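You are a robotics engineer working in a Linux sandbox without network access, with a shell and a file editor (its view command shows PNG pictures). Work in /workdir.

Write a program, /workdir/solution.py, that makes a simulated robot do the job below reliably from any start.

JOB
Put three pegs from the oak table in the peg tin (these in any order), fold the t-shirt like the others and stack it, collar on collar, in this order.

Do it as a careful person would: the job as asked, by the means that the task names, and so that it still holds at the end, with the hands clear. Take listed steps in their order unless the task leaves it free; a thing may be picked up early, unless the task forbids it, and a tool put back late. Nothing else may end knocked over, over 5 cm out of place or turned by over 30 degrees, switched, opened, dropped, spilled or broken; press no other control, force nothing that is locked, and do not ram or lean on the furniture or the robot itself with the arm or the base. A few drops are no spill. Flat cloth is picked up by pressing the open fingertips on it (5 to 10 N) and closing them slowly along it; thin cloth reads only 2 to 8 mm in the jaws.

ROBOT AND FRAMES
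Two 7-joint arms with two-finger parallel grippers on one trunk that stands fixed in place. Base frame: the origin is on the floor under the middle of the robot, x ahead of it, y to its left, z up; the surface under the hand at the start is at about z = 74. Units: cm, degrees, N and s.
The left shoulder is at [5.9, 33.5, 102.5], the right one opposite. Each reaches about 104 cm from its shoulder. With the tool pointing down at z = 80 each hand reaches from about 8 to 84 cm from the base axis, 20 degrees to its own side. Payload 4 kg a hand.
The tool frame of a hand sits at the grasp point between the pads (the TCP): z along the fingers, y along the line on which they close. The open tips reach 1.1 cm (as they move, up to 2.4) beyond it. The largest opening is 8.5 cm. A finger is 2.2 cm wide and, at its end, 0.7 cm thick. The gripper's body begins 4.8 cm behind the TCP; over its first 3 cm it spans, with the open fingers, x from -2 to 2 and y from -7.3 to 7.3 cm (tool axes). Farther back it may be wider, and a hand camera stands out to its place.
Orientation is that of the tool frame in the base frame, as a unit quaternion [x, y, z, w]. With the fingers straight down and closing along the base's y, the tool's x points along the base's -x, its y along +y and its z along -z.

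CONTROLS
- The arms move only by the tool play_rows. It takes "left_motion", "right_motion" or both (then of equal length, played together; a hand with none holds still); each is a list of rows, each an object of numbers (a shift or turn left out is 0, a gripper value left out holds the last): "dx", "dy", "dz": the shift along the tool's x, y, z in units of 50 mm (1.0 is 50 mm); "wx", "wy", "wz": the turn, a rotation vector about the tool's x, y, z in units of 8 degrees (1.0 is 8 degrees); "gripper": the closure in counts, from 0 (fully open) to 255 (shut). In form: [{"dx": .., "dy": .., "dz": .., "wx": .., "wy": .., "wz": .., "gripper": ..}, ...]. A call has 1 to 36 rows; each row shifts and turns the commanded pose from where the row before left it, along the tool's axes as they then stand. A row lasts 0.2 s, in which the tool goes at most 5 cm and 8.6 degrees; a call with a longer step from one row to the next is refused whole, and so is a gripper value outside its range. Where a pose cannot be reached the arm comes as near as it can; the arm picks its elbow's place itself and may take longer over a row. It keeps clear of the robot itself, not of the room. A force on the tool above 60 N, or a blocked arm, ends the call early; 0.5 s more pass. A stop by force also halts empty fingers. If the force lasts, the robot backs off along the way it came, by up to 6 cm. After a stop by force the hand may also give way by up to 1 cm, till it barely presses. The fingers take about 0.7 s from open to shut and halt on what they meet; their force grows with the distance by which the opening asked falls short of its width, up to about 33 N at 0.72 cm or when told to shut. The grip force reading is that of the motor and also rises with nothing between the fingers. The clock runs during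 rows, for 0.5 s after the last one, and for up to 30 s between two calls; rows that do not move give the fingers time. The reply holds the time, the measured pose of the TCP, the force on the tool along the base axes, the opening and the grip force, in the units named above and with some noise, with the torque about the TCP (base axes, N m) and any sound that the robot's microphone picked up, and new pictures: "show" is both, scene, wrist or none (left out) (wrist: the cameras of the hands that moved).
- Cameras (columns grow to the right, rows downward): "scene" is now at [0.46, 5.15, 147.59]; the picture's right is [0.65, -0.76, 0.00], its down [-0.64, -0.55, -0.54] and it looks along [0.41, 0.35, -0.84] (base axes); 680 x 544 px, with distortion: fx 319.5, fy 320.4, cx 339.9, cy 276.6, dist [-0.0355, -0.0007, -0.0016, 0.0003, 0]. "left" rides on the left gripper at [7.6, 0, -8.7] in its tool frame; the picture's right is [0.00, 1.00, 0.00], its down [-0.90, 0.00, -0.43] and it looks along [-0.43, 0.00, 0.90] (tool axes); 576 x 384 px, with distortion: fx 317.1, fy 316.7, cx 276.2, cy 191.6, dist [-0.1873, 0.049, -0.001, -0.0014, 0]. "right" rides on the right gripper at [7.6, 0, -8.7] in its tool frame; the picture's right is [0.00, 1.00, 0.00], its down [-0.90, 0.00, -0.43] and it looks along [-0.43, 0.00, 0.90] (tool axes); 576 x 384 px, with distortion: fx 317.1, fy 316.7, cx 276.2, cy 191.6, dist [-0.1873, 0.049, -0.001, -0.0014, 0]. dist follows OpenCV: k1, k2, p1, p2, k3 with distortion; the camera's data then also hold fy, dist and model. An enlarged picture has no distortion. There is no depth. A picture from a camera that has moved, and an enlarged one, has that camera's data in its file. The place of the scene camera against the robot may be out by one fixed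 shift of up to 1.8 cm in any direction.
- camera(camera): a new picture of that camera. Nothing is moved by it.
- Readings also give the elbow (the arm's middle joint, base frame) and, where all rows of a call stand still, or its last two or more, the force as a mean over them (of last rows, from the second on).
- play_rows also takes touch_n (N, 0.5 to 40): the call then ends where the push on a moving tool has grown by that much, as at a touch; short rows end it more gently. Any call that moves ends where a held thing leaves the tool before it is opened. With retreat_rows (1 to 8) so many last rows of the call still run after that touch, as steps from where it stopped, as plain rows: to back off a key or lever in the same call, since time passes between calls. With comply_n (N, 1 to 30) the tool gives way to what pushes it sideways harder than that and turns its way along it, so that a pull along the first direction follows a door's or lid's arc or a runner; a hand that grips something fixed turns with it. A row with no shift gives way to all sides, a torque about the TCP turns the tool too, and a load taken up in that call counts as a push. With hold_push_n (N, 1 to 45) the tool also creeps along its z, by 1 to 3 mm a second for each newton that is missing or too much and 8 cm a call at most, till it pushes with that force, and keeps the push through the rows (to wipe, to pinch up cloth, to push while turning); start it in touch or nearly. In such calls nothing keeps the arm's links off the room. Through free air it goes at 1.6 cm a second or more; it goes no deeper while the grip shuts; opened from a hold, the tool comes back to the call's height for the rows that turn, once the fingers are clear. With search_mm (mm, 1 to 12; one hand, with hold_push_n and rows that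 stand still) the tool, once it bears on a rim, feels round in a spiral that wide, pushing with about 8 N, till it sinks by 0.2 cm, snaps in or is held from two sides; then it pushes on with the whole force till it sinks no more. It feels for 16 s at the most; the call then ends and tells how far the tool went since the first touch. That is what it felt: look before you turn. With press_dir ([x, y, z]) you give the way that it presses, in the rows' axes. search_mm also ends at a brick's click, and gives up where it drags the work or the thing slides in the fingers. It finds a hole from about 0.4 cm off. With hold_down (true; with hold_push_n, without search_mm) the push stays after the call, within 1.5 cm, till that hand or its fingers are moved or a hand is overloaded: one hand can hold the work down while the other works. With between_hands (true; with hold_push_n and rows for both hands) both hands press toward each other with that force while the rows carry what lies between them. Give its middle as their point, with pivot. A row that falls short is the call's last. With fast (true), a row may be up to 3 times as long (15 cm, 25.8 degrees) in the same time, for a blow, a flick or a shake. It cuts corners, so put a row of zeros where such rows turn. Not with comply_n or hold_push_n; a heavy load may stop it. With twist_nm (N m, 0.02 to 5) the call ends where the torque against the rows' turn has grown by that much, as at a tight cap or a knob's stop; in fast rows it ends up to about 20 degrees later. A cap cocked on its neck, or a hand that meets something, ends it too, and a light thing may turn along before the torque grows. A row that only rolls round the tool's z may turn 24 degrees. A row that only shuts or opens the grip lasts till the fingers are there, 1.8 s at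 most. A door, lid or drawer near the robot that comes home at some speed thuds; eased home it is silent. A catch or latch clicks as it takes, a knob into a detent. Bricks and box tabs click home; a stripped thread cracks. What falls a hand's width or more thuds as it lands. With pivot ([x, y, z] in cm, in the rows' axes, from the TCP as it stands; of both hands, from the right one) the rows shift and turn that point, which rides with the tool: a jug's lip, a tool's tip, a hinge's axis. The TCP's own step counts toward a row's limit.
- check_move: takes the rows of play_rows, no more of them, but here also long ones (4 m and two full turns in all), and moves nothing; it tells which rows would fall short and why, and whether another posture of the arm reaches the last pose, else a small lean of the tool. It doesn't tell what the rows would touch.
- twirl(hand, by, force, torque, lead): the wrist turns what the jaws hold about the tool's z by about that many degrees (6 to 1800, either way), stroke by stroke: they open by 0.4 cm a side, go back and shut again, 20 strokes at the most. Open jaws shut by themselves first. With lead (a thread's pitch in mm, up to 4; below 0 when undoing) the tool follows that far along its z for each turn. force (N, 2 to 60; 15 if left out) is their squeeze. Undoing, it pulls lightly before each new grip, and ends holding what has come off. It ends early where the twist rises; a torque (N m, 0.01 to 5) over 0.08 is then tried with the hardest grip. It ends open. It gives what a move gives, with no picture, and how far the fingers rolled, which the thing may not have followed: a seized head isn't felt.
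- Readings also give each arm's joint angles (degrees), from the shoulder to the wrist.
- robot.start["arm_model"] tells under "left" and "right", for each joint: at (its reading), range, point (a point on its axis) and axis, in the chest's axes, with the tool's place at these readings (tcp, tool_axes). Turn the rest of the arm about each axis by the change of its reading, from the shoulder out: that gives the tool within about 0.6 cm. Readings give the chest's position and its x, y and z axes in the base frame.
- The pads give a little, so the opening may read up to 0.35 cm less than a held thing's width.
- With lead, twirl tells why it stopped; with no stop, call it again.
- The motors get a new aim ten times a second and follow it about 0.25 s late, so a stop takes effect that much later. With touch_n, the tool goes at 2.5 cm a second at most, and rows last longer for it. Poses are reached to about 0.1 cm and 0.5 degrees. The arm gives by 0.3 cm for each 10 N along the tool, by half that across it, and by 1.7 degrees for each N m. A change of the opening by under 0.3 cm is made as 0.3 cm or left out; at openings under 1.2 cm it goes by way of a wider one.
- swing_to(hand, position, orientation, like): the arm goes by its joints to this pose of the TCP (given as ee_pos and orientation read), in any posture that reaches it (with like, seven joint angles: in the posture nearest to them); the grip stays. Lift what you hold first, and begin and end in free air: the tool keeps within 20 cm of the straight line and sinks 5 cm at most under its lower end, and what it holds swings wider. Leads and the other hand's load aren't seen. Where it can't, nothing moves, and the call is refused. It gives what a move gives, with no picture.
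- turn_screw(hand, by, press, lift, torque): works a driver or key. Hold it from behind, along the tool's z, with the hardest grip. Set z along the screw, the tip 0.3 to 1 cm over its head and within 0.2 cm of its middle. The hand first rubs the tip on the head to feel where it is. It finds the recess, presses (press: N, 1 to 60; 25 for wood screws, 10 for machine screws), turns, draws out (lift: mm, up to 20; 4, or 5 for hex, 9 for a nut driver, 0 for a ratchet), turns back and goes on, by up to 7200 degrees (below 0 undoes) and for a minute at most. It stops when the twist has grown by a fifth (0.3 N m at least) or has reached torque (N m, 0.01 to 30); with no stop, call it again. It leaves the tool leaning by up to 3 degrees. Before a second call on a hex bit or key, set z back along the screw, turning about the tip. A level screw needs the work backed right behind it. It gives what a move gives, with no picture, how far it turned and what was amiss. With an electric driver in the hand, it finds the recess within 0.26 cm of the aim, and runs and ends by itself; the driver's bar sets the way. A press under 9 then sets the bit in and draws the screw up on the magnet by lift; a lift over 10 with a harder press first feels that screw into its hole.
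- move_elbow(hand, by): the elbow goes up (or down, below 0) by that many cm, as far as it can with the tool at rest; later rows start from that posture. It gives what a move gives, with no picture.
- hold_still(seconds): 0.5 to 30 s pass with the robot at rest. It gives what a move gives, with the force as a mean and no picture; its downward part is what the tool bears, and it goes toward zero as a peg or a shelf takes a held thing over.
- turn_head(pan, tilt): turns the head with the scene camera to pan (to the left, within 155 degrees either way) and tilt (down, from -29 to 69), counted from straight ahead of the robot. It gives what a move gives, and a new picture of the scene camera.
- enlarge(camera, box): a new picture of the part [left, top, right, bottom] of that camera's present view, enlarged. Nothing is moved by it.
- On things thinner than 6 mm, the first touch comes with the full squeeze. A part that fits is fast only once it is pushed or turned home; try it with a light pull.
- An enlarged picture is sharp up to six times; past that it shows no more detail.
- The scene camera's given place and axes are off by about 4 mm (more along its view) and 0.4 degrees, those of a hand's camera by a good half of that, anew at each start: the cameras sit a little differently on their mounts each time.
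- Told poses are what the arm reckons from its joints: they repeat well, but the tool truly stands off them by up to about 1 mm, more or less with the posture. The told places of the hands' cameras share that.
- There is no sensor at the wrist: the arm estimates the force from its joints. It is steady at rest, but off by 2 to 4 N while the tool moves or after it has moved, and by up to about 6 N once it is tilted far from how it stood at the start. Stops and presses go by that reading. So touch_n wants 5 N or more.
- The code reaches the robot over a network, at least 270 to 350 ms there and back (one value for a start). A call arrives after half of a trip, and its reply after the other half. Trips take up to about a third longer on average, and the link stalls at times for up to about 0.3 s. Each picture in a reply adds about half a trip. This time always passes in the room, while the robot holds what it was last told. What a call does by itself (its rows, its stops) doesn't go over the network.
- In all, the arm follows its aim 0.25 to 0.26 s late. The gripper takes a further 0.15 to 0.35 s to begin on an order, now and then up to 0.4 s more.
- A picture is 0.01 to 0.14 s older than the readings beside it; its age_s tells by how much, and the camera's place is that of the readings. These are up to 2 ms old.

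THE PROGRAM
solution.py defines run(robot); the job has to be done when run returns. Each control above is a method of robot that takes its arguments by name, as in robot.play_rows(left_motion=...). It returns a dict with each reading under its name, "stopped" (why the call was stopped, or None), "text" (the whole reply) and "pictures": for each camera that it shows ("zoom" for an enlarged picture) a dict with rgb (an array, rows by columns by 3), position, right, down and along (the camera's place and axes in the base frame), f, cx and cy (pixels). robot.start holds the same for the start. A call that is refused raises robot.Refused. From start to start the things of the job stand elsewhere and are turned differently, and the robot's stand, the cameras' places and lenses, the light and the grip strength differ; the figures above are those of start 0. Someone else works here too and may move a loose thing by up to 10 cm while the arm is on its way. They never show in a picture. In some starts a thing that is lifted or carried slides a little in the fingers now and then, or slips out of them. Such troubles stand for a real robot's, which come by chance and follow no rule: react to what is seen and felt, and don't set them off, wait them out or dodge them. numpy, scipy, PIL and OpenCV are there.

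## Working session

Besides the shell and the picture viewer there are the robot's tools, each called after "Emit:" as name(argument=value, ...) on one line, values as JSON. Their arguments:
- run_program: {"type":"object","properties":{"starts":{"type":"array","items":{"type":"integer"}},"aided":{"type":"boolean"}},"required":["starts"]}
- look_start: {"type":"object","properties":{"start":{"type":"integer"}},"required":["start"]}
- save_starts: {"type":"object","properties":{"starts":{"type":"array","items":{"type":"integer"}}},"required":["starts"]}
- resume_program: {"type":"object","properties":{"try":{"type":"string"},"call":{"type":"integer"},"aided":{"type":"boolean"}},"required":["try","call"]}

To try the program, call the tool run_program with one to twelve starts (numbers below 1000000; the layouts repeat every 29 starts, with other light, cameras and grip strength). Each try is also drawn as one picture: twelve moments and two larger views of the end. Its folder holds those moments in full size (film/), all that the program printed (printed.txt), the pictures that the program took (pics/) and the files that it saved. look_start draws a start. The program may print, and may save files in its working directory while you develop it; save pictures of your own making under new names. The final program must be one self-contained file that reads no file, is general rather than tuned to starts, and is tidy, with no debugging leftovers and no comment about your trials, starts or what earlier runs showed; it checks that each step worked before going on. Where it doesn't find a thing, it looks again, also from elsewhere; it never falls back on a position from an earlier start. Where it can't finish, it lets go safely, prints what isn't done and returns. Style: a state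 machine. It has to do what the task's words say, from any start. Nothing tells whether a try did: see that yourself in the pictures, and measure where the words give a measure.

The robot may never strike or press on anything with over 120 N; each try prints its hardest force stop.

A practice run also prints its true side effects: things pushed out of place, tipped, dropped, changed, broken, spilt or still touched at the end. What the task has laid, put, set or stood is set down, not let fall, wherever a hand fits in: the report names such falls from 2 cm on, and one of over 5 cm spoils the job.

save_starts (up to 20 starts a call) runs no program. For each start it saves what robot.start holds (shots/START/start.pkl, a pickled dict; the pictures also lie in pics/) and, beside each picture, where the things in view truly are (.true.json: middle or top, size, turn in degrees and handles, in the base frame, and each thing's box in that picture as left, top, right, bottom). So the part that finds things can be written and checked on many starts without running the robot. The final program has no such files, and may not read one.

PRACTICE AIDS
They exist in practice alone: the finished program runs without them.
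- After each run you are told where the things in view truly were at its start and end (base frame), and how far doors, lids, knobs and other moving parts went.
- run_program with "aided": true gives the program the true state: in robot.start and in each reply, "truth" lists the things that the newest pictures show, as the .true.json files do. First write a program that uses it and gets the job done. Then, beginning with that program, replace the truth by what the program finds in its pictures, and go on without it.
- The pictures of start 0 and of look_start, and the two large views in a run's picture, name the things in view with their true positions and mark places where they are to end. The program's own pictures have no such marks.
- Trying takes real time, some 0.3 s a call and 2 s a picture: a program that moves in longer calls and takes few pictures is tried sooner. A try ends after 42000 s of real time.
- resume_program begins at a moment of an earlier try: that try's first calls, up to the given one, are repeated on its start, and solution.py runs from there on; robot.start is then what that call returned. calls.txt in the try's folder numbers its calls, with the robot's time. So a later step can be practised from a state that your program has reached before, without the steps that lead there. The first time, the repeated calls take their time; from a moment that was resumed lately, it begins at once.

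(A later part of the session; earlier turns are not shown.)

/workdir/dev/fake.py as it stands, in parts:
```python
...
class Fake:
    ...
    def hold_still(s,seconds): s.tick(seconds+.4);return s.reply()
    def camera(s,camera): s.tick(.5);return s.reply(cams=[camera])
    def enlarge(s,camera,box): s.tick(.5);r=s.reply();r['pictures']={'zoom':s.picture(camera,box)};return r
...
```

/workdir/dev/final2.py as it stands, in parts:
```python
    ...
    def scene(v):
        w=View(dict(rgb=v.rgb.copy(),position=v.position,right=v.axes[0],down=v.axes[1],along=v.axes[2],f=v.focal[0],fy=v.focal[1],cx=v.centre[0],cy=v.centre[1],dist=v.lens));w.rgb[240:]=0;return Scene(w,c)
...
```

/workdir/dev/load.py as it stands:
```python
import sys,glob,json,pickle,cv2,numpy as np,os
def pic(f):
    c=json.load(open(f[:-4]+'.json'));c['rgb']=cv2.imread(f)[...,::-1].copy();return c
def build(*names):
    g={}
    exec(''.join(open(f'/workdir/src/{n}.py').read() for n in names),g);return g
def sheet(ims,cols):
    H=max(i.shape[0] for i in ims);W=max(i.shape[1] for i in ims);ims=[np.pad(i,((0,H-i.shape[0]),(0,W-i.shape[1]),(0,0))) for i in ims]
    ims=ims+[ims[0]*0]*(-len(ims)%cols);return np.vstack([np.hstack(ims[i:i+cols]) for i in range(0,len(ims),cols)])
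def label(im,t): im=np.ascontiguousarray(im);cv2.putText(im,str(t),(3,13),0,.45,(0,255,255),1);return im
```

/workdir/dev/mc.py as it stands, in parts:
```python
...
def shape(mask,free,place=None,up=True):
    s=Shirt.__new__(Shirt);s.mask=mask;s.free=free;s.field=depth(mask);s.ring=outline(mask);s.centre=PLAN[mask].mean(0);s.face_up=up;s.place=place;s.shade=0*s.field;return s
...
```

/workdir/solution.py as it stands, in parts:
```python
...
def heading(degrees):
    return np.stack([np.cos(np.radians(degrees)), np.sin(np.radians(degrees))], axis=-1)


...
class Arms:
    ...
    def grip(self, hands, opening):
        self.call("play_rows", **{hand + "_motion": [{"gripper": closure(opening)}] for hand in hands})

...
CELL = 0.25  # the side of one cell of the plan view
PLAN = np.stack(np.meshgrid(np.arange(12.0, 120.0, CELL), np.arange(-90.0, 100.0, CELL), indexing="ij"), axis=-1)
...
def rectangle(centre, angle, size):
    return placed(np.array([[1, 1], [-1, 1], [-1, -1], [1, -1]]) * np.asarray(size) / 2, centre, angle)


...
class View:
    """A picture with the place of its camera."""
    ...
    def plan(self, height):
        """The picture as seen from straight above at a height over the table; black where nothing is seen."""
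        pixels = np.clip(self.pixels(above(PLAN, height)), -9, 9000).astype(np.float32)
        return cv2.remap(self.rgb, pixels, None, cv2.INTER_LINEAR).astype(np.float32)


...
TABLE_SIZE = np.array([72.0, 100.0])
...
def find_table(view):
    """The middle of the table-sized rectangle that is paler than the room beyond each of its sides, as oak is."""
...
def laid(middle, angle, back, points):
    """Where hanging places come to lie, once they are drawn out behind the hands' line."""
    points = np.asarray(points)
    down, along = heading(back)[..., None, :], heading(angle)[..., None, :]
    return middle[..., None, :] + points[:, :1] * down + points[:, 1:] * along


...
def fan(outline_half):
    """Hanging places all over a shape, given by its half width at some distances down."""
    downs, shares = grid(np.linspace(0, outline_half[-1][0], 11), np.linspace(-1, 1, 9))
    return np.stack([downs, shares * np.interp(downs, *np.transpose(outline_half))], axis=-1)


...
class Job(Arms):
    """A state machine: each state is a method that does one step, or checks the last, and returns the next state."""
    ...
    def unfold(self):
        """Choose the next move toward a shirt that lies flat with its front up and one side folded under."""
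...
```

View /workdir/tmp/a.png

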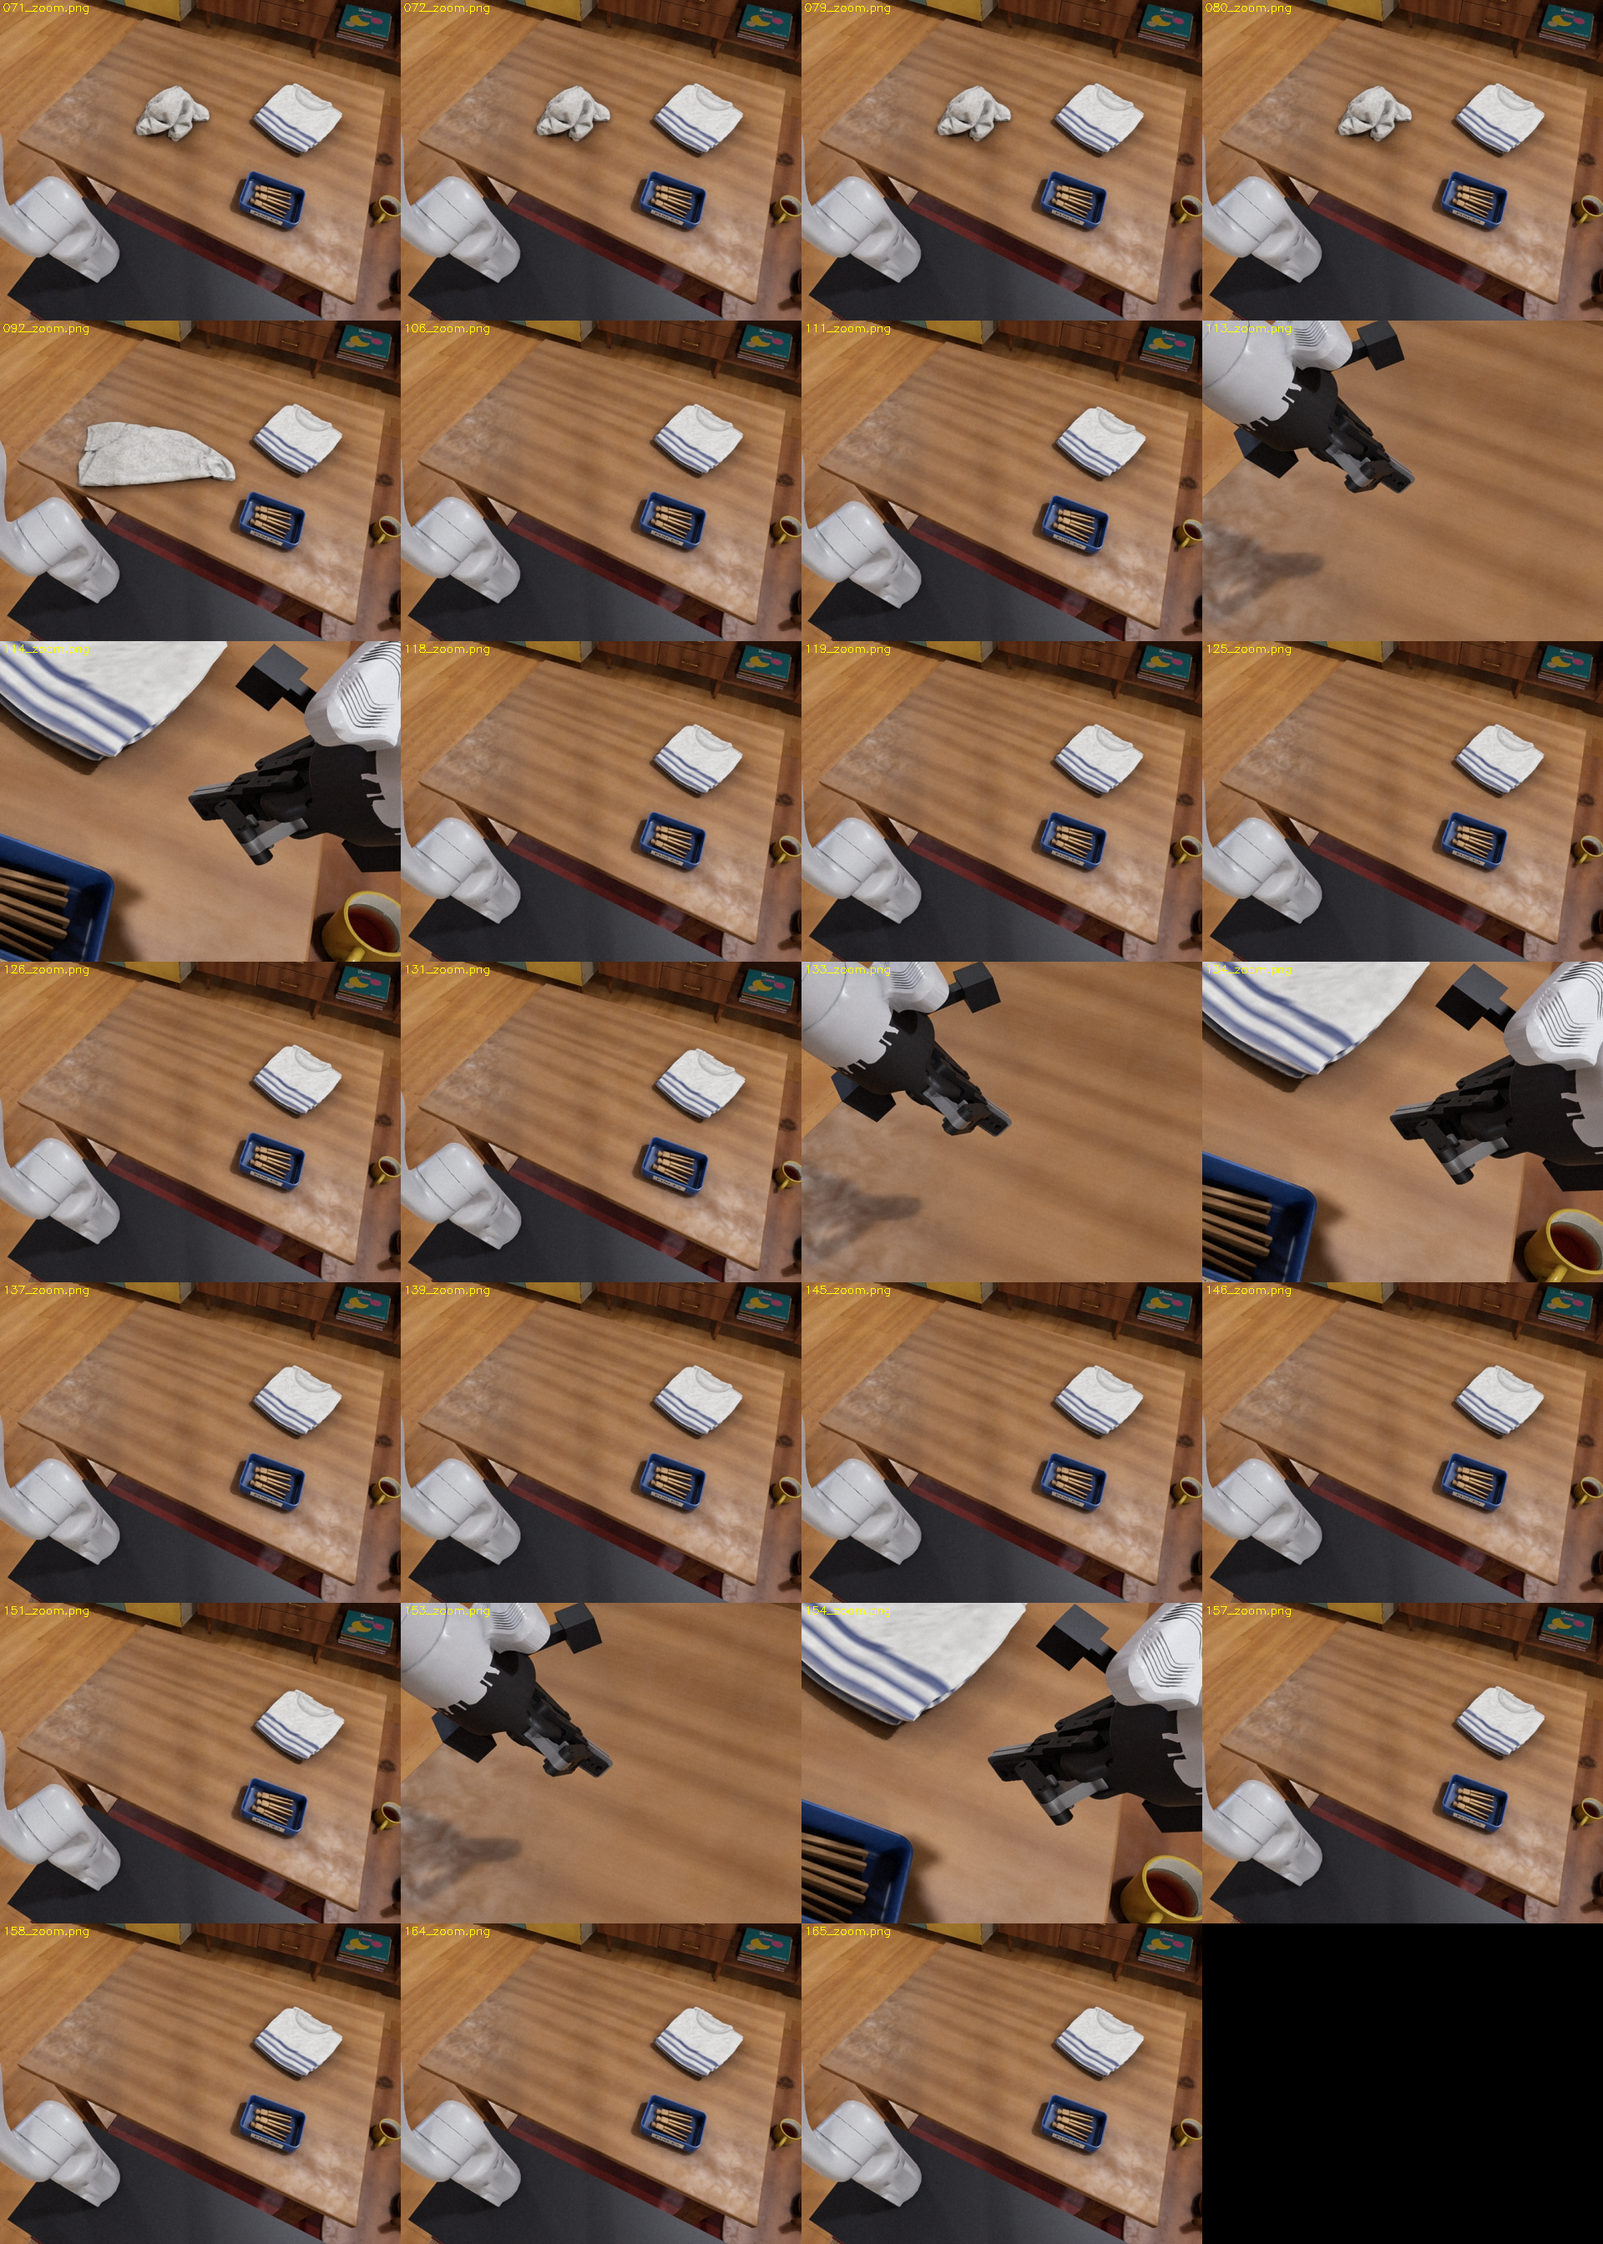

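```bash
cd /workdir && sed -n 1,221p src/plan.py; sed -n 295,360p src/plan.py; ls dev
```

```text
# ---------------------------------------------------------------- choosing hands, postures and places

OUT_OF_REACH = 4.0  # a pair of postures that costs more than this cannot be taken
ONE_HAND, BOTH_HANDS = [(hand,) for hand in HANDS], [HANDS, HANDS[::-1]]
PEG_LEANS = np.arange(-15.0, 50, 5)
STACK_SPAN = 9.8  # between the pinches on the strip's half line; the farther apart, the more its hanging ends widen
PINCH_OPENING, WIDE_OPENING, RELEASE_OPENING = 4.0, 7.0, 3.0  # a pinch draws up a ridge of half its opening
# Places all over the pattern, and all over the strip between its side folds.
PATTERN = np.concatenate([PLAN[::18, ::18][FLAT[::18, ::18] > 0] - PATTERN_AT, both_sides(HALF_OUTLINE)])
STRIP = np.stack(grid(np.linspace(0, SHIRT_LENGTH - 2, 10), np.linspace(-0.5, 0.5, 5) * FOLD_WIDTH), axis=-1)

# Pinching postures by hand, and the line between them: its middle, its bearing toward the first hand, its length.
# A steady grip does not roll the hands, which would draw pleats in the cloth.
Grip = namedtuple("Grip", "postures middle angle span steady", defaults=(False,))
# The line's middle, bearing and height at each stop of its way; `back` is the bearing in which the cloth trails.
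Lay = namedtuple("Lay", "cost grip stops back")
# What each place on the table costs: for cloth that must lie flat, a corner that could snag, other cloth, and a hand.
Room = namedtuple("Room", "flat corners loose hands")


def peg_postures(hand, place, slant, steepest):
    """For each of PEG_LEANS, the easiest posture with the jaws across a peg at this place, give or take `slant`."""
    slants, flips = grid(np.linspace(-1, 1, 7), np.array([0.0, 180.0]))
    tip, out = above(place.centre, 0.3)[..., None, :], outward(hand, place.centre)[..., None, None]
    yaws = out + wrap(np.asarray(place.angle)[..., None, None] + flips + slants * slant - out)
    pointings = aim(yaws, PEG_LEANS[:, None])
    costs = sum(effort(hand, tip[..., None, :] + rise * UP, pointings, yaws) for rise in (0, 7)) / 2
    return cheapest(tip, pointings, yaws, costs + 0.7 * slants ** 2 + over(abs(PEG_LEANS[:, None]), 0, steepest))


def peg_carries(start, end, steepest):
    """By hand, the postures that pick a peg up and that put it down. The same lean at both keeps it level."""
    return {hand: (peg_postures(hand, start, 40, 50), peg_postures(hand, end, 0, steepest)) for hand in HANDS}


def carry_cost(carries):
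    return np.min([pick.cost + put.cost for pick, put in carries.values()], axis=(0, -1))


def best_carry(carries):
    hand = min(carries, key=lambda name: carry_cost({name: carries[name]}))
    lean = np.argmin(sum(posture.cost for posture in carries[hand]))
    return hand, *(Posture(posture.tip[0], posture.pointing[lean], posture.yaw[lean]) for posture in carries[hand])


def leant_from_wall(pick, tin):
    """A posture in the tin, with the hand leant away from the nearer long wall."""
    aside = heading(tin.angle + 90)
    offset = np.clip(dot(pick.tip[:2] - tin.centre, aside), -3, 3)
    return pick._replace(pointing=unit(pick.pointing + with_z(0.11 * offset * aside, 0.0)))


def peg_way(hand, start, end, bare, heights):
    """Stations that carry a peg low and, where there is room, over bare wood, so that a slip does no harm.

    `bare` tells how far each place is from the cloth and the table's edges; `heights` how high the peg must be there.
    """
    first, last, shares = start.tip[:2], end.tip[:2], np.linspace(0, 1, 17)[:, None, None]
    vias = np.concatenate([PLAN[::16, ::16][bare[::16, ::16] > 3], [(first + last) / 2]])
    ways = np.concatenate([first + (vias - first) * shares[:-1], vias + (last - vias) * shares])
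    steps, yaws = length(np.diff(ways, axis=0)), np.linspace(start.yaw, end.yaw, len(ways))
    risks = np.clip(8 - sample(bare, ways), 0, 12) / 2 + 3 * np.maximum(40 - length(ways - SHOULDER[hand][:2]), 0) / 10
    way = ways[:, (steps * (1 + risks[1:])).sum(axis=0).argmin()]
    tips = above(way, ndimage.maximum_filter1d(sample(heights, way), 7))
    lean = np.degrees(np.arcsin(roll(end.pointing, end.yaw)))
    postures = [hold_posture(hand, tip, yaw, wish=aim(yaw, lean)) for tip, yaw in zip(tips[:-1:4], yaws[:-1:4])]
    return [{hand: posture} for posture in [*postures, end._replace(tip=tips[-1])]]


def distances(top, pile, tin):
    """How far each place is from the table's edge, the pile and the tin."""
    return depth(top), -depth(filled(rectangle(*pile, PILE_SIZE + 2))), from_tin(tin)


def blocked_spot(top, pile, tin):
    """The best spot to spread the shirt on, if the tin takes room from it that is needed; else None."""
    edge, to_pile, to_tin = distances(top, pile, tin)
    radii = np.min([edge, to_pile, *(110 - length(PLAN - SHOULDER[hand][:2]) for hand in HANDS)], axis=0)
    if np.minimum(radii, to_tin).max() > min(26.5, radii.max() - 2):
        return None
    return PLAN[np.unravel_index(radii.argmax(), radii.shape)]


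def plan_slide(top, things, tin, goals, costs, hands=HANDS):
    """The hand and its postures on a long wall that slide the tin to the best goal, in a bow round other things."""
    to_things = -depth(things)
    index, bows = grid(np.arange(len(goals)), np.arange(-8.0, 9, 4))
    shifts, shares = goals[index] - tin.centre, np.linspace(0, 1, 21)[:, None, None]
    ways = shares * shifts + np.sin(np.pi * shares) * bows[:, None] * across(unit(shifts))
    floor = placed(np.stack(grid(*[np.linspace(-0.5, 0.5, 5)] * 2), axis=-1) * TIN_SIZE, *tin)
    gaps = sample(np.minimum(to_things, depth(top) + 1.5), ways[..., None, :] + floor).min(axis=-1).clip(max=3)
    pinched = np.minimum(gaps[0], gaps[-1]) - gaps.min(axis=0)
    costs, options = costs[index] + 10 * pinched + 3 * (gaps[0] - gaps[-1]).clip(0) + abs(bows) / 20, []
    for hand, wall, flip, lean in product(hands, (0.5, -0.5), (0, 180), (-15, 0, 15, 30)):
        tip = above(tin.centre + wall * TIN_SIZE[1] * heading(tin.angle + 90), TIN_HEIGHT - 1.8)
        yaw = outward(hand, tip) + wrap(tin.angle + flip - outward(hand, tip))
        tips, pointing = tip + with_z(ways, 0.1 * shares[..., 0]), aim(yaw, lean)
        totals = costs + effort(hand, tips[::10], pointing, yaw).sum(axis=0) + (lean / 40) ** 2
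        totals += (4 - sample(to_things, tips).min(axis=0)).clip(0)
        options.append((totals.min(), hand, [Posture(place, pointing, yaw) for place in tips[::2, totals.argmin()]]))
    cost, *best = min(options, key=lambda option: option[0])
    if cost > 15:
        raise Trouble("there is no clear way for the tin")
    return best


def make_room(top, pile, tin):
    edge, to_pile, to_tin = distances(top, pile, tin)
    return Room(over(-edge, -5, -1.5) + over(-to_tin, -6, -2) + over(-to_pile, -6, -1),
                np.interp(np.min([edge, to_tin - 2, to_pile + 2], axis=0), [0, 6], [3, 0]),
                over(-edge, -3, 4) + over(-to_tin, -5, -1) + over(-to_pile, -2, 8),
                over(-edge, -4, -2) + over(-np.minimum(to_pile, to_tin), -7, -4))


def take(order, first, second, skew):
    """The grip of these hands on two places, or of one hand on the first place with the second toward the cloth."""
    if len(order) == 1:
        angle = bearing(first - second) + 90
        return Grip({order[0]: pinch_posture(order[0], above(first, 0), angle, skew)}, first, angle, 0.0)
    tips, angle = dict(zip(order, (above(first, 0), above(second, 0)))), bearing(first - second)
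    postures = {hand: pinch_posture(hand, tips[hand], angle, skew, partner(tips, hand)) for hand in order}
    return Grip(postures, (first + second) / 2, angle, length(first - second))


def grips(first, second, skew, orders=BOTH_HANDS):
    """The grips on two places that are in reach."""
    options = [take(order, first, second, skew) for order in orders]
    return [grip for grip in options if total(grip.postures) < OUT_OF_REACH]


def grip_cost(room, places, skew):
    """The cost of pinching pairs of places."""
    first, second = np.moveaxis(places, -2, 0)
    reach = np.minimum(*(total(take(order, first, second, skew).postures) for order in BOTH_HANDS))
    return np.minimum(reach + sample(room.hands, places).sum(axis=-1), 30)


def line_ends(hands, middle, angle, span, height):
    return {hand: above(middle + way * span / 2 * heading(angle), height) for hand, way in zip(hands, (1, -1))}


def station(grip, middle, angle, height, wish=None):
    """The hands' postures with their line at a place, bearing and height."""
    tips = line_ends(grip.postures, middle, angle, grip.span, height)
    return {hand: hold_posture(hand, tips[hand], p.yaw + angle - grip.angle, partner(tips, hand), wish,
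                               roll(p.pointing, p.yaw) if grip.steady else None)
            for hand, p in grip.postures.items()}


def trailing(back):
    """Fingers that point back at the cloth they draw, so that the pinched edge falls forward when let go."""
    return aim(back, 26)


def best_lay(grip, stops, back, cost):
    """The easiest of several ways, given side by side in the arrays."""
    each = np.zeros(len(cost))
    stops, back = [(middle + each[:, None], angle + each, height) for middle, angle, height in stops], back + each
    for stop in stops[:-2]:
        cost = cost + 0.6 * total(station(grip, *stop))
    cost = cost + total(grip.postures) + total(station(grip, *stops[-1], trailing(back)))
    best = cost.argmin()
    return Lay(cost[best], grip, [(middle[best], angle[best], height) for middle, angle, height in stops], back[best])


def cheapest_plan(plans):
    return min(plans, key=lambda plan: plan.cost, default=None)


def hung(points, first, second):
    """Places of the pattern as they hang from two of them: down from their line, and along it toward the first."""
    offsets, along = np.asarray(points) - (first + second) / 2, unit(first - second)
    return np.stack([abs(dot(offsets, across(along))) - PINCH_OPENING / 2, dot(offsets, along)], axis=-1)


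def laid(middle, angle, back, points):
    """Where hanging places come to lie, once they are drawn out behind the hands' line."""
    points = np.asarray(points)
    down, along = heading(back)[..., None, :], heading(angle)[..., None, :]
    return middle[..., None, :] + points[:, :1] * down + points[:, 1:] * along


def spread(grip, room, cloth, sides, ahead, flat=(), corners=()):
    """Plan to hang the cloth from a grip and to draw it out on the table.

    `cloth`, `flat` and `corners` are hanging places of the room's kinds. `sides` are the sides of the hands' line on
    which the cloth may trail. ahead(lying) is the cost of going on, where lying(places) tells where hanging places end.
    """
    drop, ends = cloth[:, 0].max(), [grip.span / 2, -grip.span / 2]
    shoulders = np.array([SHOULDER[hand][:2] for hand in (list(grip.postures) * 2)[:2]] * 2)
    hands = list(product((-2, 4), ends))

    def fitting(middle, angle, back):
        kinds = (room.loose, cloth), (room.flat, flat), (room.corners, corners), (room.hands, hands)
        costs = [sample(field, laid(middle, angle, back, points)).max(-1) for field, points in kinds if len(points)]
        return sum(costs) + 0.2 * ((angle - grip.angle) / 90) ** 2

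    def best_of(middle, angle, back):
        start = middle + (drop + 4) * heading(back)
        stops = [(grip.middle, grip.angle, 9),
                 (0.55 * grip.middle + 0.45 * start, 0.6 * grip.angle + 0.4 * angle, 0.75 * drop),
                 (start, angle, drop + 3),
                 ((start + middle) / 2, angle, drop / 2 + 1.5),
                 (middle + 4 * heading(back), angle, 3.5),
                 (middle, angle, 1.0)]
        return best_lay(grip, stops, back, fitting(middle, angle, back) + ahead(partial(laid, middle, angle, back)))

    places = PLAN[::16, ::16][room.hands[::16, ::16] < 1]
    index, turn, side = grid(np.arange(len(places)), np.arange(-120.0, 121, 15), sides)
    ways = places[index], grip.angle + turn, grip.angle + turn + 90 * side
    reach = length(laid(*ways, list(product((0, drop + 4), ends))) - shoulders)
    rough = fitting(*ways) + (over(reach, 70, 98) + over(reach, 40, 20)).mean(axis=-1)
    chosen = np.argsort(rough)[:max((rough < rough.min() + 2.5).sum(), 200)]
    coarse = best_of(*(values[chosen[::len(chosen) // 350 + 1]] for values in ways))
    x, y, turn = grid(*[np.linspace(-1, 1, 5)] * 3)
    middle, angle, _ = coarse.stops[-1]
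    return best_of(middle + 3 * np.stack([x, y], axis=-1), angle + 10 * turn, coarse.back + 10 * turn)


    return bearing(collar - hem)


def plan_edge(grip, room, pile, ends, trail):
    """Between two neighbouring corners, `ends` in the pattern, the shirt hangs flat.

    The side that hung lowest comes to lie smoothest, and is best folded first.
    """
    def ahead(lying):
        folds = [grip_cost(room, lying(hung(fold_pinches(side), *ends)), 25) + 1.5 * (side * ends[:, 1] > 0).all()
                 for side in (1, -1)]
        return np.minimum(*folds) + over(abs(wrap(collar_bearing(lying, ends) - pile.angle)), 30, 150)

    hem_corners = both_sides(HALF_OUTLINE[:1])
    return spread(grip, room, hung(PATTERN, *ends), (trail,), ahead, hung(STRIP, *ends), hung(hem_corners, *ends))


def plan_first_side(grip, room, pile, side):
    """Hung by a fold line and drawn out again, the shirt comes to lie on the side beyond that line."""
    ends = fold_pinches(side)

    def ahead(lying):
        half = lying(hung([[SHIRT_LENGTH / 2, 0]], *ends))[..., 0, :]
        second_fold = grip_cost(room, lying(hung(fold_pinches(-side), *ends)), 25)
        return second_fold + stack_cost(half, collar_bearing(lying, ends), pile)

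    far_corners = HALF_OUTLINE[[0, 3]] * [1, -side]
    return spread(grip, room, hung(PATTERN, *ends), (-side,), ahead, hung(STRIP, *ends), hung(far_corners, *ends))
arms_old.py
balls.npy
balls.py
balls2.py
balls_all.npy
best.py
cache_looks.py
cal.py
cam.py
cloth.py
creases.py
data.py
drops.py
dry.py
edges.py
ends.py
exp2.py
fake.py
films.py
final.py
final2.py
firsts.py
firsts2.py
flare.py
folds.py
from_strip.py
grid.py
jit.py
kin.py
lab4.py
lay.py
lg.sh
lib0.py
load.py
masks.py
mc.py
mk.sh
mkres.py
mont.py
only_survey.py
packet.py
packet2.py
pegscores.py
pilecheck.py
pilemarks.py
pinches.py
rec1.py
rec2.py
rec3.py
rec4.py
replan.py
replay.py
ridge.py
ridge2.py
rig.py
seq.py
seq2.py
short.py
show.py
sides.py
slides.py
state36.py
strips.py
strips2.py
sub.py
t_below.py
t_cal.py
t_cal2.py
t_col.py
t_face.py
t_peg.py
t_pile.py
t_pose.py
t_scene.py
t_shirt.py
t_table.py
t_table2.py
t_tin.py
t_tip.py
t_tip2.py
t_top.py
t_trap.py
targets.py
tins.py
tins2.py
tops.py
trace.py
trace0.py
zooms.py
```

```bash
cd /workdir && cat dev/mkres.py dev/trace.py dev/replan.py | head -150; sed -n 215,300p src/arms.py
```

```text
"""mkres.py RUN [python lines]: solution.py that goes on from the look at the strip; prints the call to resume from."""
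import sys,re,ast,pickle,os,numpy as np
d=sys.argv[1];L=open(d+'/log.txt').read().split('\n')
i=max(k for k,l in enumerate(L) if l=='== fold_onto_pile');lay=ast.literal_eval([l for l in L[:i] if l.startswith('== lay (')][-1][7:])
n=int(next(re.match(r'#(\d+)',l)[1] for l in L[i:] if re.match(r'#\d+ enlarge',l)))
j=pickle.load(open(f'{d}/st{n:03d}.pkl','rb'))['job'];f=lambda a:np.asarray(a,float).tolist()
S=dict(table=f(j['table']),correction=f(j['correction']),tin=(f(j['tin'][0]),f(j['tin'][1])),pile=(f(j['pile'][0]),f(j['pile'][1])),middle=lay[3][0],angle=lay[3][1],back=lay[5])
os.system('dev/mk.sh solution.py 1')
open('solution.py','a').write(f'\n_S={S}\n'+open('dev/from_strip.py').read()+'\n'.join(sys.argv[2:])+'\n');print('call',n-1)


# ---- development only: log every call
import time as _time, pickle as _pickle
_LOG=open('log.txt','w');_T0=_time.time();_N=[0]
def log(*a): print(*a,file=_LOG,flush=True)
_plain=Arms.call
def _traced(self,control,**k):
    r=_plain(self,control,**k);_N[0]+=1
    if any(p for p in r.get('pictures',{}).values()):
        _pickle.dump(dict(self.now,pictures=r['pictures'],job={a:(tuple(b) if isinstance(b,Place) else b) for a,b in vars(self).items() if a in('table','tin','pile','correction')}),open(f'st{_N[0]:03d}.pkl','wb'))
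    n=len(k.get('left_motion',k.get('right_motion',[])))
    if 'left_ee_pos' in r and control not in('enlarge','camera'):
        log(f"#{_N[0]} {control}{n or ''} {[a for a in k if not a.endswith('motion')] if n else ''} t={r['t']} real={_time.time()-_T0:.0f}",*[f"{h[0]}:{self.tip(h).round(1).tolist()} ln{np.degrees(np.arccos(min(1,-self.axes(h).apply(UP)[2]))):.0f} j3={r[h+'_joint angles'][2]:.0f} F{r[h+'_contact_force']} o{r[h+'_opening']}" for h in HANDS if not n or h+'_motion' in k],(r['stopped'] or '')[:70])
        ex=[l for l in r['text'].split('\n') if l and not l.startswith(('t:','left_','right_','chest','head','left joints','right joints','stopped in'))]
        if ex: log('    ',ex)
    else:
        log(f"#{_N[0]} {control}")
        for t in r.get('truth',[]) if control=='enlarge' and self.pegs_in==3 else []:
            if 'own_corners' in t: log('   TRUE',t['own_corners'],t['neck'],t.get('lies_open'),t.get('top_z'))
    return r
Arms.call=_traced
def _fmt(x):
    if isinstance(x,(np.ndarray,float,np.floating)): return np.round(np.asarray(x,float),1).tolist()
    if isinstance(x,Grip): return ('/'.join(h[0] for h in x.postures),_fmt(x.middle),_fmt(x.angle),_fmt(x.span),_fmt(total(x.postures)))
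    if isinstance(x,Lay): return ('cost',_fmt(x.cost),'end',_fmt(x.stops[-1]),'back',_fmt(x.back))
    if isinstance(x,(tuple,list)): return [_fmt(a) for a in x]
    return getattr(x,'__name__',x if isinstance(x,(int,str,bool,type(None))) else '.')
def _watch(cls,name,before):
    f=getattr(cls,name)
    def g(self,*a,**k):
        if before: log(f'== {name}',*[_fmt(x) for x in a if isinstance(x,(Grip,Lay))])
        t=_time.process_time()
        try: r=f(self,*a,**k)
        except Trouble as e: log(f'!! {name}: {e}');raise
        if not before: log(f'   {name}{_fmt([x for x in a if isinstance(x,int)]) if cls is Shirt else ""} ->',_fmt(r),f'{_time.process_time()-t:.1f}s')
        if name=='calibrate': log('   correction',_fmt(self.correction),'table',_fmt(self.table))
        if name in('check_stack','unfold','make_way','return_tin'): log('   tin',_fmt(self.tin),'pile',_fmt(self.pile))
        return r
    g.__name__=name;setattr(cls,name,g)
for _n in 'make_way return_tin slide_tin survey calibrate move_peg search_pegs unfold pinch lay hang_and_lay take_off_pile lay_by_end lay_by_pair lay_by_edge fold_first_side fold_second_side fold_onto_pile check_stack recover'.split():
    if hasattr(Job,_n): _watch(Job,_n,True)
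for _n in 'match fold_line fit_top'.split(): _watch(Shirt,_n,False)
for _n in 'pile_below overhangs'.split(): _watch(Scene,_n,False)
_edges=Job.folded_edges
def _logged_edges(self,shirt):
    e=_edges(self,shirt);log('   widths',_fmt(length(e[0]-e[1])),'crooked',_fmt(straight(e[0])[2]),_fmt(straight(e.mean(axis=0))[2]));return e
Job.folded_edges=_logged_edges
_watch(Job,'visible_pegs',False)
MOST_PINCHES=34
_check=Job.check_stack
def check_stack(self):
    r=_check(self);log('STACKED',self.stacked)
    return r
Job.check_stack=check_stack
_let_go=Job.let_go
def _split(self,hands,stations=()):
    if len(stations)==8:
        self.move(stations[:4]);self.zoom(np.array([self.tip(h)+[0,0,z] for h in HANDS for z in(0,-28)]),70);stations=stations[4:]
    _let_go(self,hands,stations)
Job.let_go=_split
"""replan.py RUN LOOKS: the first fold that would be planned at these looks."""
import sys;sys.path.insert(0,'/workdir/dev')
from replay import *
for a in sys.argv[1:]:
    d,n=a.split(':');d=glob.glob(f'runs/*_start{d}')[-1];j=Replay(f'{d}/st{int(n):03d}.pkl');sh=j.shirt(.4);ds=distances(j.scene.top,j.pile,j.tin)
    for side in(1,-1):
        line=sh.fold_line(side)
        for g in j.fold_grips(*line) if line else []:
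            p=plan_first_side(g,j.room,j.pile,side);c=laid(*p.stops[-1][:2],p.back,hung(HALF_OUTLINE[[0,3]]*[1,-side],*fold_pinches(side)))
            print(a,side,'cost %.1f'%p.cost,p.stops[-1][0].round(),'%.0f'%p.stops[-1][1],'back %.0f'%p.back,'hem',[round(float(sample(f,c[0]))) for f in ds],'sleeve',[round(float(sample(f,c[1]))) for f in ds],'end %.1f'%max(total(station(g,*s)) for s in p.stops[:-2]))
        self.robot = robot
        self.now = dict(robot.start)

    def call(self, control, **arguments):
        try:
            reply = getattr(self.robot, control)(**arguments)
        except self.robot.Refused as refusal:
            raise Trouble(f"{control} was refused: {refusal}") from refusal
        self.now.update(reply)
        return reply

    def axes(self, hand):
        return Rotation.from_quat(self.now[hand + "_orientation"])

    def tip(self, hand):
        return self.now[hand + "_ee_pos"] + self.axes(hand).apply(FINGER * UP)

    def posture(self, hand):
        _, closing, pointing = self.axes(hand).as_matrix().T
        out = outward(hand, self.tip(hand))
        return Posture(self.tip(hand), pointing, out + wrap(bearing(closing) + 90 - out))

    def opening(self, hand):
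        return self.now[hand + "_opening"]

    def rows(self, stations, pace):
        """Rows that take the hands from station to station in step, and how many of them lead to each station."""
        poses = {hand: (self.tip(hand), self.axes(hand)) for hand in stations[0]}
        rows, counts = {hand: [] for hand in poses}, []
        for station in stations:
            legs, count = {}, 1
            for hand, (tip, axes) in poses.items():
                shift, turn = station[hand].tip - tip, (axes.inv() * tool_axes(station[hand])).as_rotvec()
                far = length(shift) + FINGER * length(turn[:2])
                count = max(count, int(np.ceil(max(far / 4.9 / pace, np.degrees(length(turn)) / 8.4 / max(pace, 1)))))
                legs[hand] = shift, turn
            for hand, (shift, turn) in legs.items():
                step = Rotation.from_rotvec(turn / count)
                for _ in range(count):
                    tip, axes = poses[hand]
                    poses[hand] = tip + shift / count, axes * step
                    along = axes.inv().apply(shift / count) + FINGER * (UP - step.apply(UP))
                    row = dict(zip(("dx", "dy", "dz", "wx", "wy", "wz"), [*along / 5, *np.degrees(turn) / count / 8]))
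                    if station[hand].opening is not None:
                        row["gripper"] = closure(station[hand].opening)
                    rows[hand].append({name: float(value) for name, value in row.items()})
            counts.append(count)
        return rows, np.cumsum(counts)

    def move(self, stations, pace=1.0, **options):
        """Play the stations, each a posture for every moving hand. Tells whether a touch ended the move.

        Where a hand falls only a little short of a row, the move goes on from there.
        """
        if pace > 1:
            options["fast"] = True
        for _ in range(10):
            rows, ends = self.rows(stations, pace)
            reply = self.call("play_rows", **{hand + "_motion": rows[hand][:36] for hand in rows}, **options)
            if reply["stopped"] and "touch_n" in options and "left the tool" not in reply["stopped"]:
                return True
            short = re.search(r"row (\d+)[^\n]*short by ([\d.]+) cm", reply["text"])
            if reply["stopped"] or "out of reach" in reply["text"] and not (short and float(short[2]) < 3.5):
                break
            stations = [station for station, end in zip(stations, ends) if end > (int(short[1]) if short else 36)]
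            if not stations:
                return False
        raise Trouble(reply["stopped"] or "a hand fell short")

    def grip(self, hands, opening):
        self.call("play_rows", **{hand + "_motion": [{"gripper": closure(opening)}] for hand in hands})

    def arcs(self, goals, opening=None):
        """Stations that take the hands round their shoulders to the goals' places and yaws."""
        stations = [{} for _ in range(4)]
        for hand, goal in goals.items():
            start, end = (np.array([outward(hand, p.tip), length((p.tip - SHOULDER[hand])[:2]), p.tip[2], p.yaw])
                          for p in (self.posture(hand), goal))
            for index, station in enumerate(stations, 1):
                angle, radius, z, yaw = start + (end - start) * index / len(stations)
                tip = with_z(SHOULDER[hand][:2] + radius * heading(angle), z)
                others = [other.tip for name, other in goals.items() if name != hand and index == len(stations)]
                station[hand] = hold_posture(hand, tip, yaw, *others)._replace(opening=opening)
        return stations

    @staticmethod
```

```bash
cd /workdir && cat > dev/offline.py <<'EOF'
"""Replays a run's head pictures through the shirt states, recording the plans instead of moving."""
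from load import *
globals().update(build('arms','view','scene','shirt','plan','job'))
class Offline(Job):
    def __init__(self,d,g=None):
        class R: start={}
        Job.__init__(self,R);self.d=d;self.plans=[];self.pegs_in=3
        self.head=pic(sorted(glob.glob(d+'/pics/*scene.png'))[2]);self.table=find_table(View(self.head))
    def park(self): pass
    def zoom(self,*a): return View(pic(self.file),self.correction)
    def pinch(self,grip,*a,**k): self.pinches+=1;self.misses,self.last_lay=0,None
    def hang_and_lay(self,plan,taut=0.): self.plans.append(plan);self.last_lay=plan
    def lay(self,plan): self.plans.append(plan);self.last_lay=plan
    def at(self,n):
        self.file=f'{self.d}/pics/{n:03d}_zoom.png';return self
def draw(j,plan=None,cloth=None):
    im=np.ascontiguousarray(j.scene.plan[...,::-1].astype('u1'));P=lambda p:tuple(int(x) for x in np.rint((np.asarray(p)[:2]-PLAN[0,0])/CELL)[::-1])
    cv2.polylines(im,[np.array([P(p) for p in rectangle(j.table,0.,TABLE_SIZE)])],True,(0,255,0))
    if plan:
        for m,a,h in plan.stops:
            e=[m+w*plan.grip.span/2*heading(a) for w in(1,-1)];cv2.line(im,P(e[0]),P(e[1]),(0,0,255) if h>12 else (255,0,0),1);cv2.circle(im,P(e[0]),3,(0,255,255))
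        if cloth is not None:
            for p in laid(*plan.stops[-1][:2],plan.back,cloth): cv2.circle(im,P(p),1,(255,0,255))
    return im[::-1,::-1].copy()
EOF
cat > tmp/o.py <<'EOF'
import sys;sys.path.insert(0,'dev')
from offline import *
j=Offline('runs/032_start440');print(j.table)
ims=[]
for n,cl in((80,fan([[0, 4], [18, 11], [38, 16], [50, 13]])),(92,fan([[0, 27], [14, 24], [28, 20], [38, 12]]))):
    j.at(n).unfold();p=j.plans[-1];print(n,list(p.grip.postures),'cost',p.cost,'span',p.grip.span,'back',p.back);[print('  ',m.round(1),round(a),h) for m,a,h in p.stops]
    ims.append(draw(j,p,cl))
cv2.imwrite('tmp/a.png',sheet(ims,2))
EOF
python3 tmp/o.py
cat > tmp/peek.py <<'EOF'
def run(robot):
    for k in ("left_ee_pos", "right_ee_pos", "left_opening", "right_opening"):
        print(k, robot.start.get(k))
    for _ in range(3):
        robot.enlarge(camera="scene", box=[60, 60, 560, 460])
        robot.hold_still(seconds=0.5)
    robot.camera(camera="left")
    robot.camera(camera="right")
EOF
cp tmp/peek.py solution.py
```

```text
[59.   28.25]
80 ['left'] cost 0.0932576090030058 span 0.0 back -88.45659506628141
   [55.5 30.5] 17 9
   [49.2 21.5] 11 37.5
   [41.5 10.5] 2 53.0
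   [40.7 37.5] 2 26.5
   [40.1 60.5] 2 3.5
   [40.  64.5] 2 1.0
92 ['left', 'right'] cost 2.1780941921941026 span 46.095647357266465 back -26.347777219693654
   [44.2 41. ] 94 9
   [59.3 33.1] 82 28.5
   [77.6 23.4] 64 41.0
   [58.8 32.7] 64 20.5
   [43.6 40.2] 64 3.5
   [40. 42.] 64 1.0
```

View /workdir/tmp/a.png

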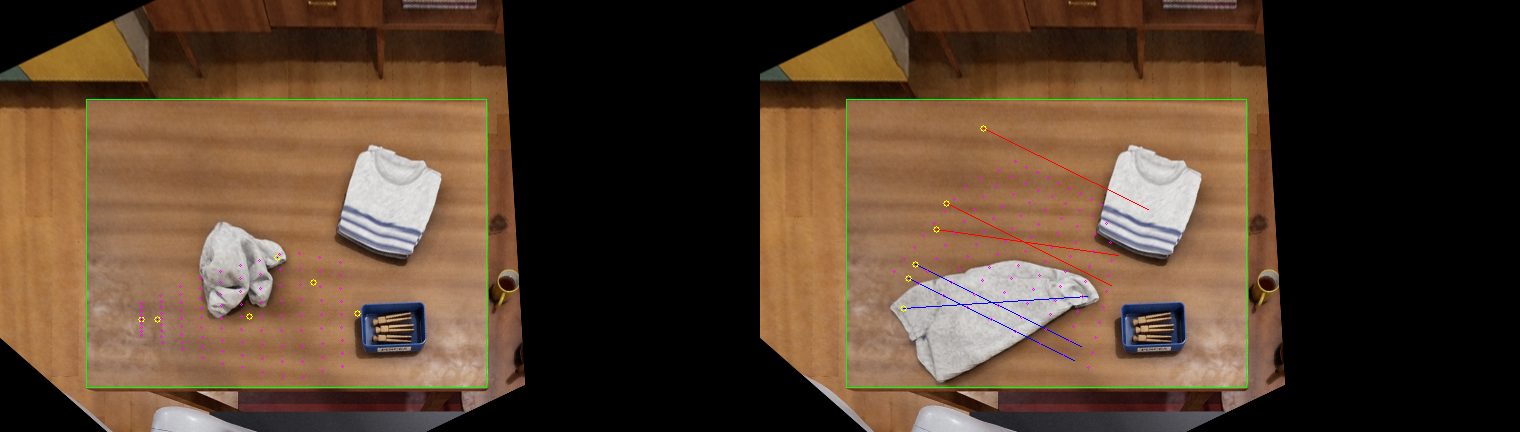

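Emit:
resume_program(try="032_start440", call=77)

```text
start 440: the program ran to its end; ended at 218 s after 8 calls; force stops 0; side effects: sailor top on the floor; picture: runs/033_start440/film.png
truly, at the start (base frame, cm): peg middle [66.6, 24.8, 74.8], turned 165.0 degrees; dolly tin top [35.5, 0.9, 74.4], turned -88.0 degrees; peg middle [38.9, 33.3, 74.8], turned 112.0 degrees; peg middle [29.4, 48.8, 74.8], turned -95.0 degrees; white t-shirt middle [50.5, 38.8, 77.3], its own corners (two of the hem, then the upper outer ends) [[47.5, 39.7, 77.3], [50.2, 35.4, 74.1], [53.0, 44.8, 74.1], [55.0, 27.5, 74.1]], the middle of its top edge [55.6, 36.7, 74.1], 18% lying open; peg tin middle [35.5, 0.9, 76.2], turned -88.0 degrees; folded white t-shirt middle [66.1, 1.9, 77.1], turned -109.0 degrees; folded white t-shirt middle [67.1, 2.0, 75.0], turned -112.0 degrees
truly, at the end (base frame, cm): peg middle [38.5, 1.4, 75.2], turned 98.0 degrees; dolly tin top [35.9, 1.0, 74.4], turned -88.0 degrees; peg middle [33.7, 1.3, 75.2], turned 88.0 degrees; peg middle [36.2, 0.7, 75.2], turned 93.0 degrees; peg tin middle [35.9, 1.0, 76.2], turned -88.0 degrees
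left_ee_pos [62.07, 66.6, 85.31]
right_ee_pos [26.87, 28.63, 85.83]
left_opening 3.04
right_opening 3.0
```

Emit:
resume_program(try="032_start440", call=76)

```text
start 440: the program ran to its end; ended at 213 s after 8 calls; force stops 0; side effects: sailor top is still touched; picture: runs/034_start440/film.png
truly, at the start (base frame, cm): peg middle [66.6, 24.8, 74.8], turned 165.0 degrees; dolly tin top [35.5, 0.9, 74.4], turned -88.0 degrees; peg middle [38.9, 33.3, 74.8], turned 112.0 degrees; peg middle [29.4, 48.8, 74.8], turned -95.0 degrees; white t-shirt middle [50.5, 38.8, 77.3], its own corners (two of the hem, then the upper outer ends) [[47.5, 39.7, 77.3], [50.2, 35.4, 74.1], [53.0, 44.8, 74.1], [55.0, 27.5, 74.1]], the middle of its top edge [55.6, 36.7, 74.1], 18% lying open; peg tin middle [35.5, 0.9, 76.2], turned -88.0 degrees; folded white t-shirt middle [66.1, 1.9, 77.1], turned -109.0 degrees; folded white t-shirt middle [67.1, 2.0, 75.0], turned -112.0 degrees
truly, at the end (base frame, cm): peg middle [38.5, 1.4, 75.2], turned 98.0 degrees; dolly tin top [35.9, 1.0, 74.4], turned -88.0 degrees; peg middle [33.7, 1.3, 75.2], turned 88.0 degrees; peg middle [36.2, 0.7, 75.2], turned 93.0 degrees; white t-shirt middle [95.1, 33.9, 87.0], its own corners (two of the hem, then the upper outer ends) [[88.8, 31.0, 74.4], [101.9, 39.1, 77.7], [93.2, 36.3, 115.8], [89.7, 25.5, 74.1]], the middle of its top edge [99.0, 33.0, 90.4], 11% lying open; folded white t-shirt middle [66.1, 1.9, 77.1], turned -109.0 degrees; folded white t-shirt middle [67.1, 2.0, 75.0], turned -112.0 degrees
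left_ee_pos [91.37, 35.28, 116.05]
right_ee_pos [54.44, -1.61, 117.06]
left_opening 0.32
right_opening 0.0
```

Emit:
resume_program(try="032_start440", call=75)

```text
start 440: the program ran to its end; ended at 210 s after 8 calls; force stops 0; side effects: sailor top is still touched; picture: runs/035_start440/film.png
truly, at the start (base frame, cm): peg middle [66.6, 24.8, 74.8], turned 165.0 degrees; dolly tin top [35.5, 0.9, 74.4], turned -88.0 degrees; peg middle [38.9, 33.3, 74.8], turned 112.0 degrees; peg middle [29.4, 48.8, 74.8], turned -95.0 degrees; white t-shirt middle [50.5, 38.8, 77.3], its own corners (two of the hem, then the upper outer ends) [[47.5, 39.7, 77.3], [50.2, 35.4, 74.1], [53.0, 44.8, 74.1], [55.0, 27.5, 74.1]], the middle of its top edge [55.6, 36.7, 74.1], 18% lying open; peg tin middle [35.5, 0.9, 76.2], turned -88.0 degrees; folded white t-shirt middle [66.1, 1.9, 77.1], turned -109.0 degrees; folded white t-shirt middle [67.1, 2.0, 75.0], turned -112.0 degrees
truly, at the end (base frame, cm): peg middle [38.5, 1.4, 75.2], turned 98.0 degrees; dolly tin top [35.9, 1.0, 74.4], turned -88.0 degrees; peg middle [33.7, 1.3, 75.2], turned 88.0 degrees; peg middle [36.2, 0.7, 75.2], turned 93.0 degrees; white t-shirt middle [72.5, 15.5, 102.6], its own corners (two of the hem, then the upper outer ends) [[59.1, 0.8, 84.1], [80.8, 24.4, 78.5], [90.5, 33.7, 115.8], [56.5, -0.2, 114.4]], the middle of its top edge [75.0, 15.2, 101.8], 20% lying open; folded white t-shirt middle [66.1, 1.9, 77.1], turned -109.0 degrees; folded white t-shirt middle [67.1, 2.0, 75.0], turned -112.0 degrees
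left_ee_pos [88.55, 32.84, 116.27]
right_ee_pos [56.94, 0.86, 116.74]
left_opening 0.32
right_opening 0.56
```

```bash
cd /workdir && ls runs/03[345]_start440/pics && python3 - <<'EOF'
import sys;sys.path.insert(0,'dev')
from load import *
ims=[]
for d in ('035','034','033'):
    F=sorted(glob.glob(f'runs/{d}_start440/pics/*.png'));Z=[f for f in F if 'zoom' in f]
    for f in (Z[0],Z[-1],[f for f in F if 'left' in f][-1],[f for f in F if 'right' in f][-1]):
        im=cv2.imread(f);ims.append(label(cv2.resize(im,(450,int(450*im.shape[0]/im.shape[1]))),f[5:]))
cv2.imwrite('tmp/a.png',sheet(ims,4))
EOF
```

```text
runs/033_start440/pics:
104_zoom.json
104_zoom.png
106_zoom.json
106_zoom.png
108_zoom.json
108_zoom.png
111_left.json
111_left.png
112_right.json
112_right.png

runs/034_start440/pics:
103_zoom.json
103_zoom.png
105_zoom.json
105_zoom.png
107_zoom.json
107_zoom.png
109_left.json
109_left.png
110_right.json
110_right.png

runs/035_start440/pics:
101_zoom.json
101_zoom.png
103_zoom.json
103_zoom.png
106_zoom.json
106_zoom.png
108_left.json
108_left.png
109_right.json
109_right.png
```

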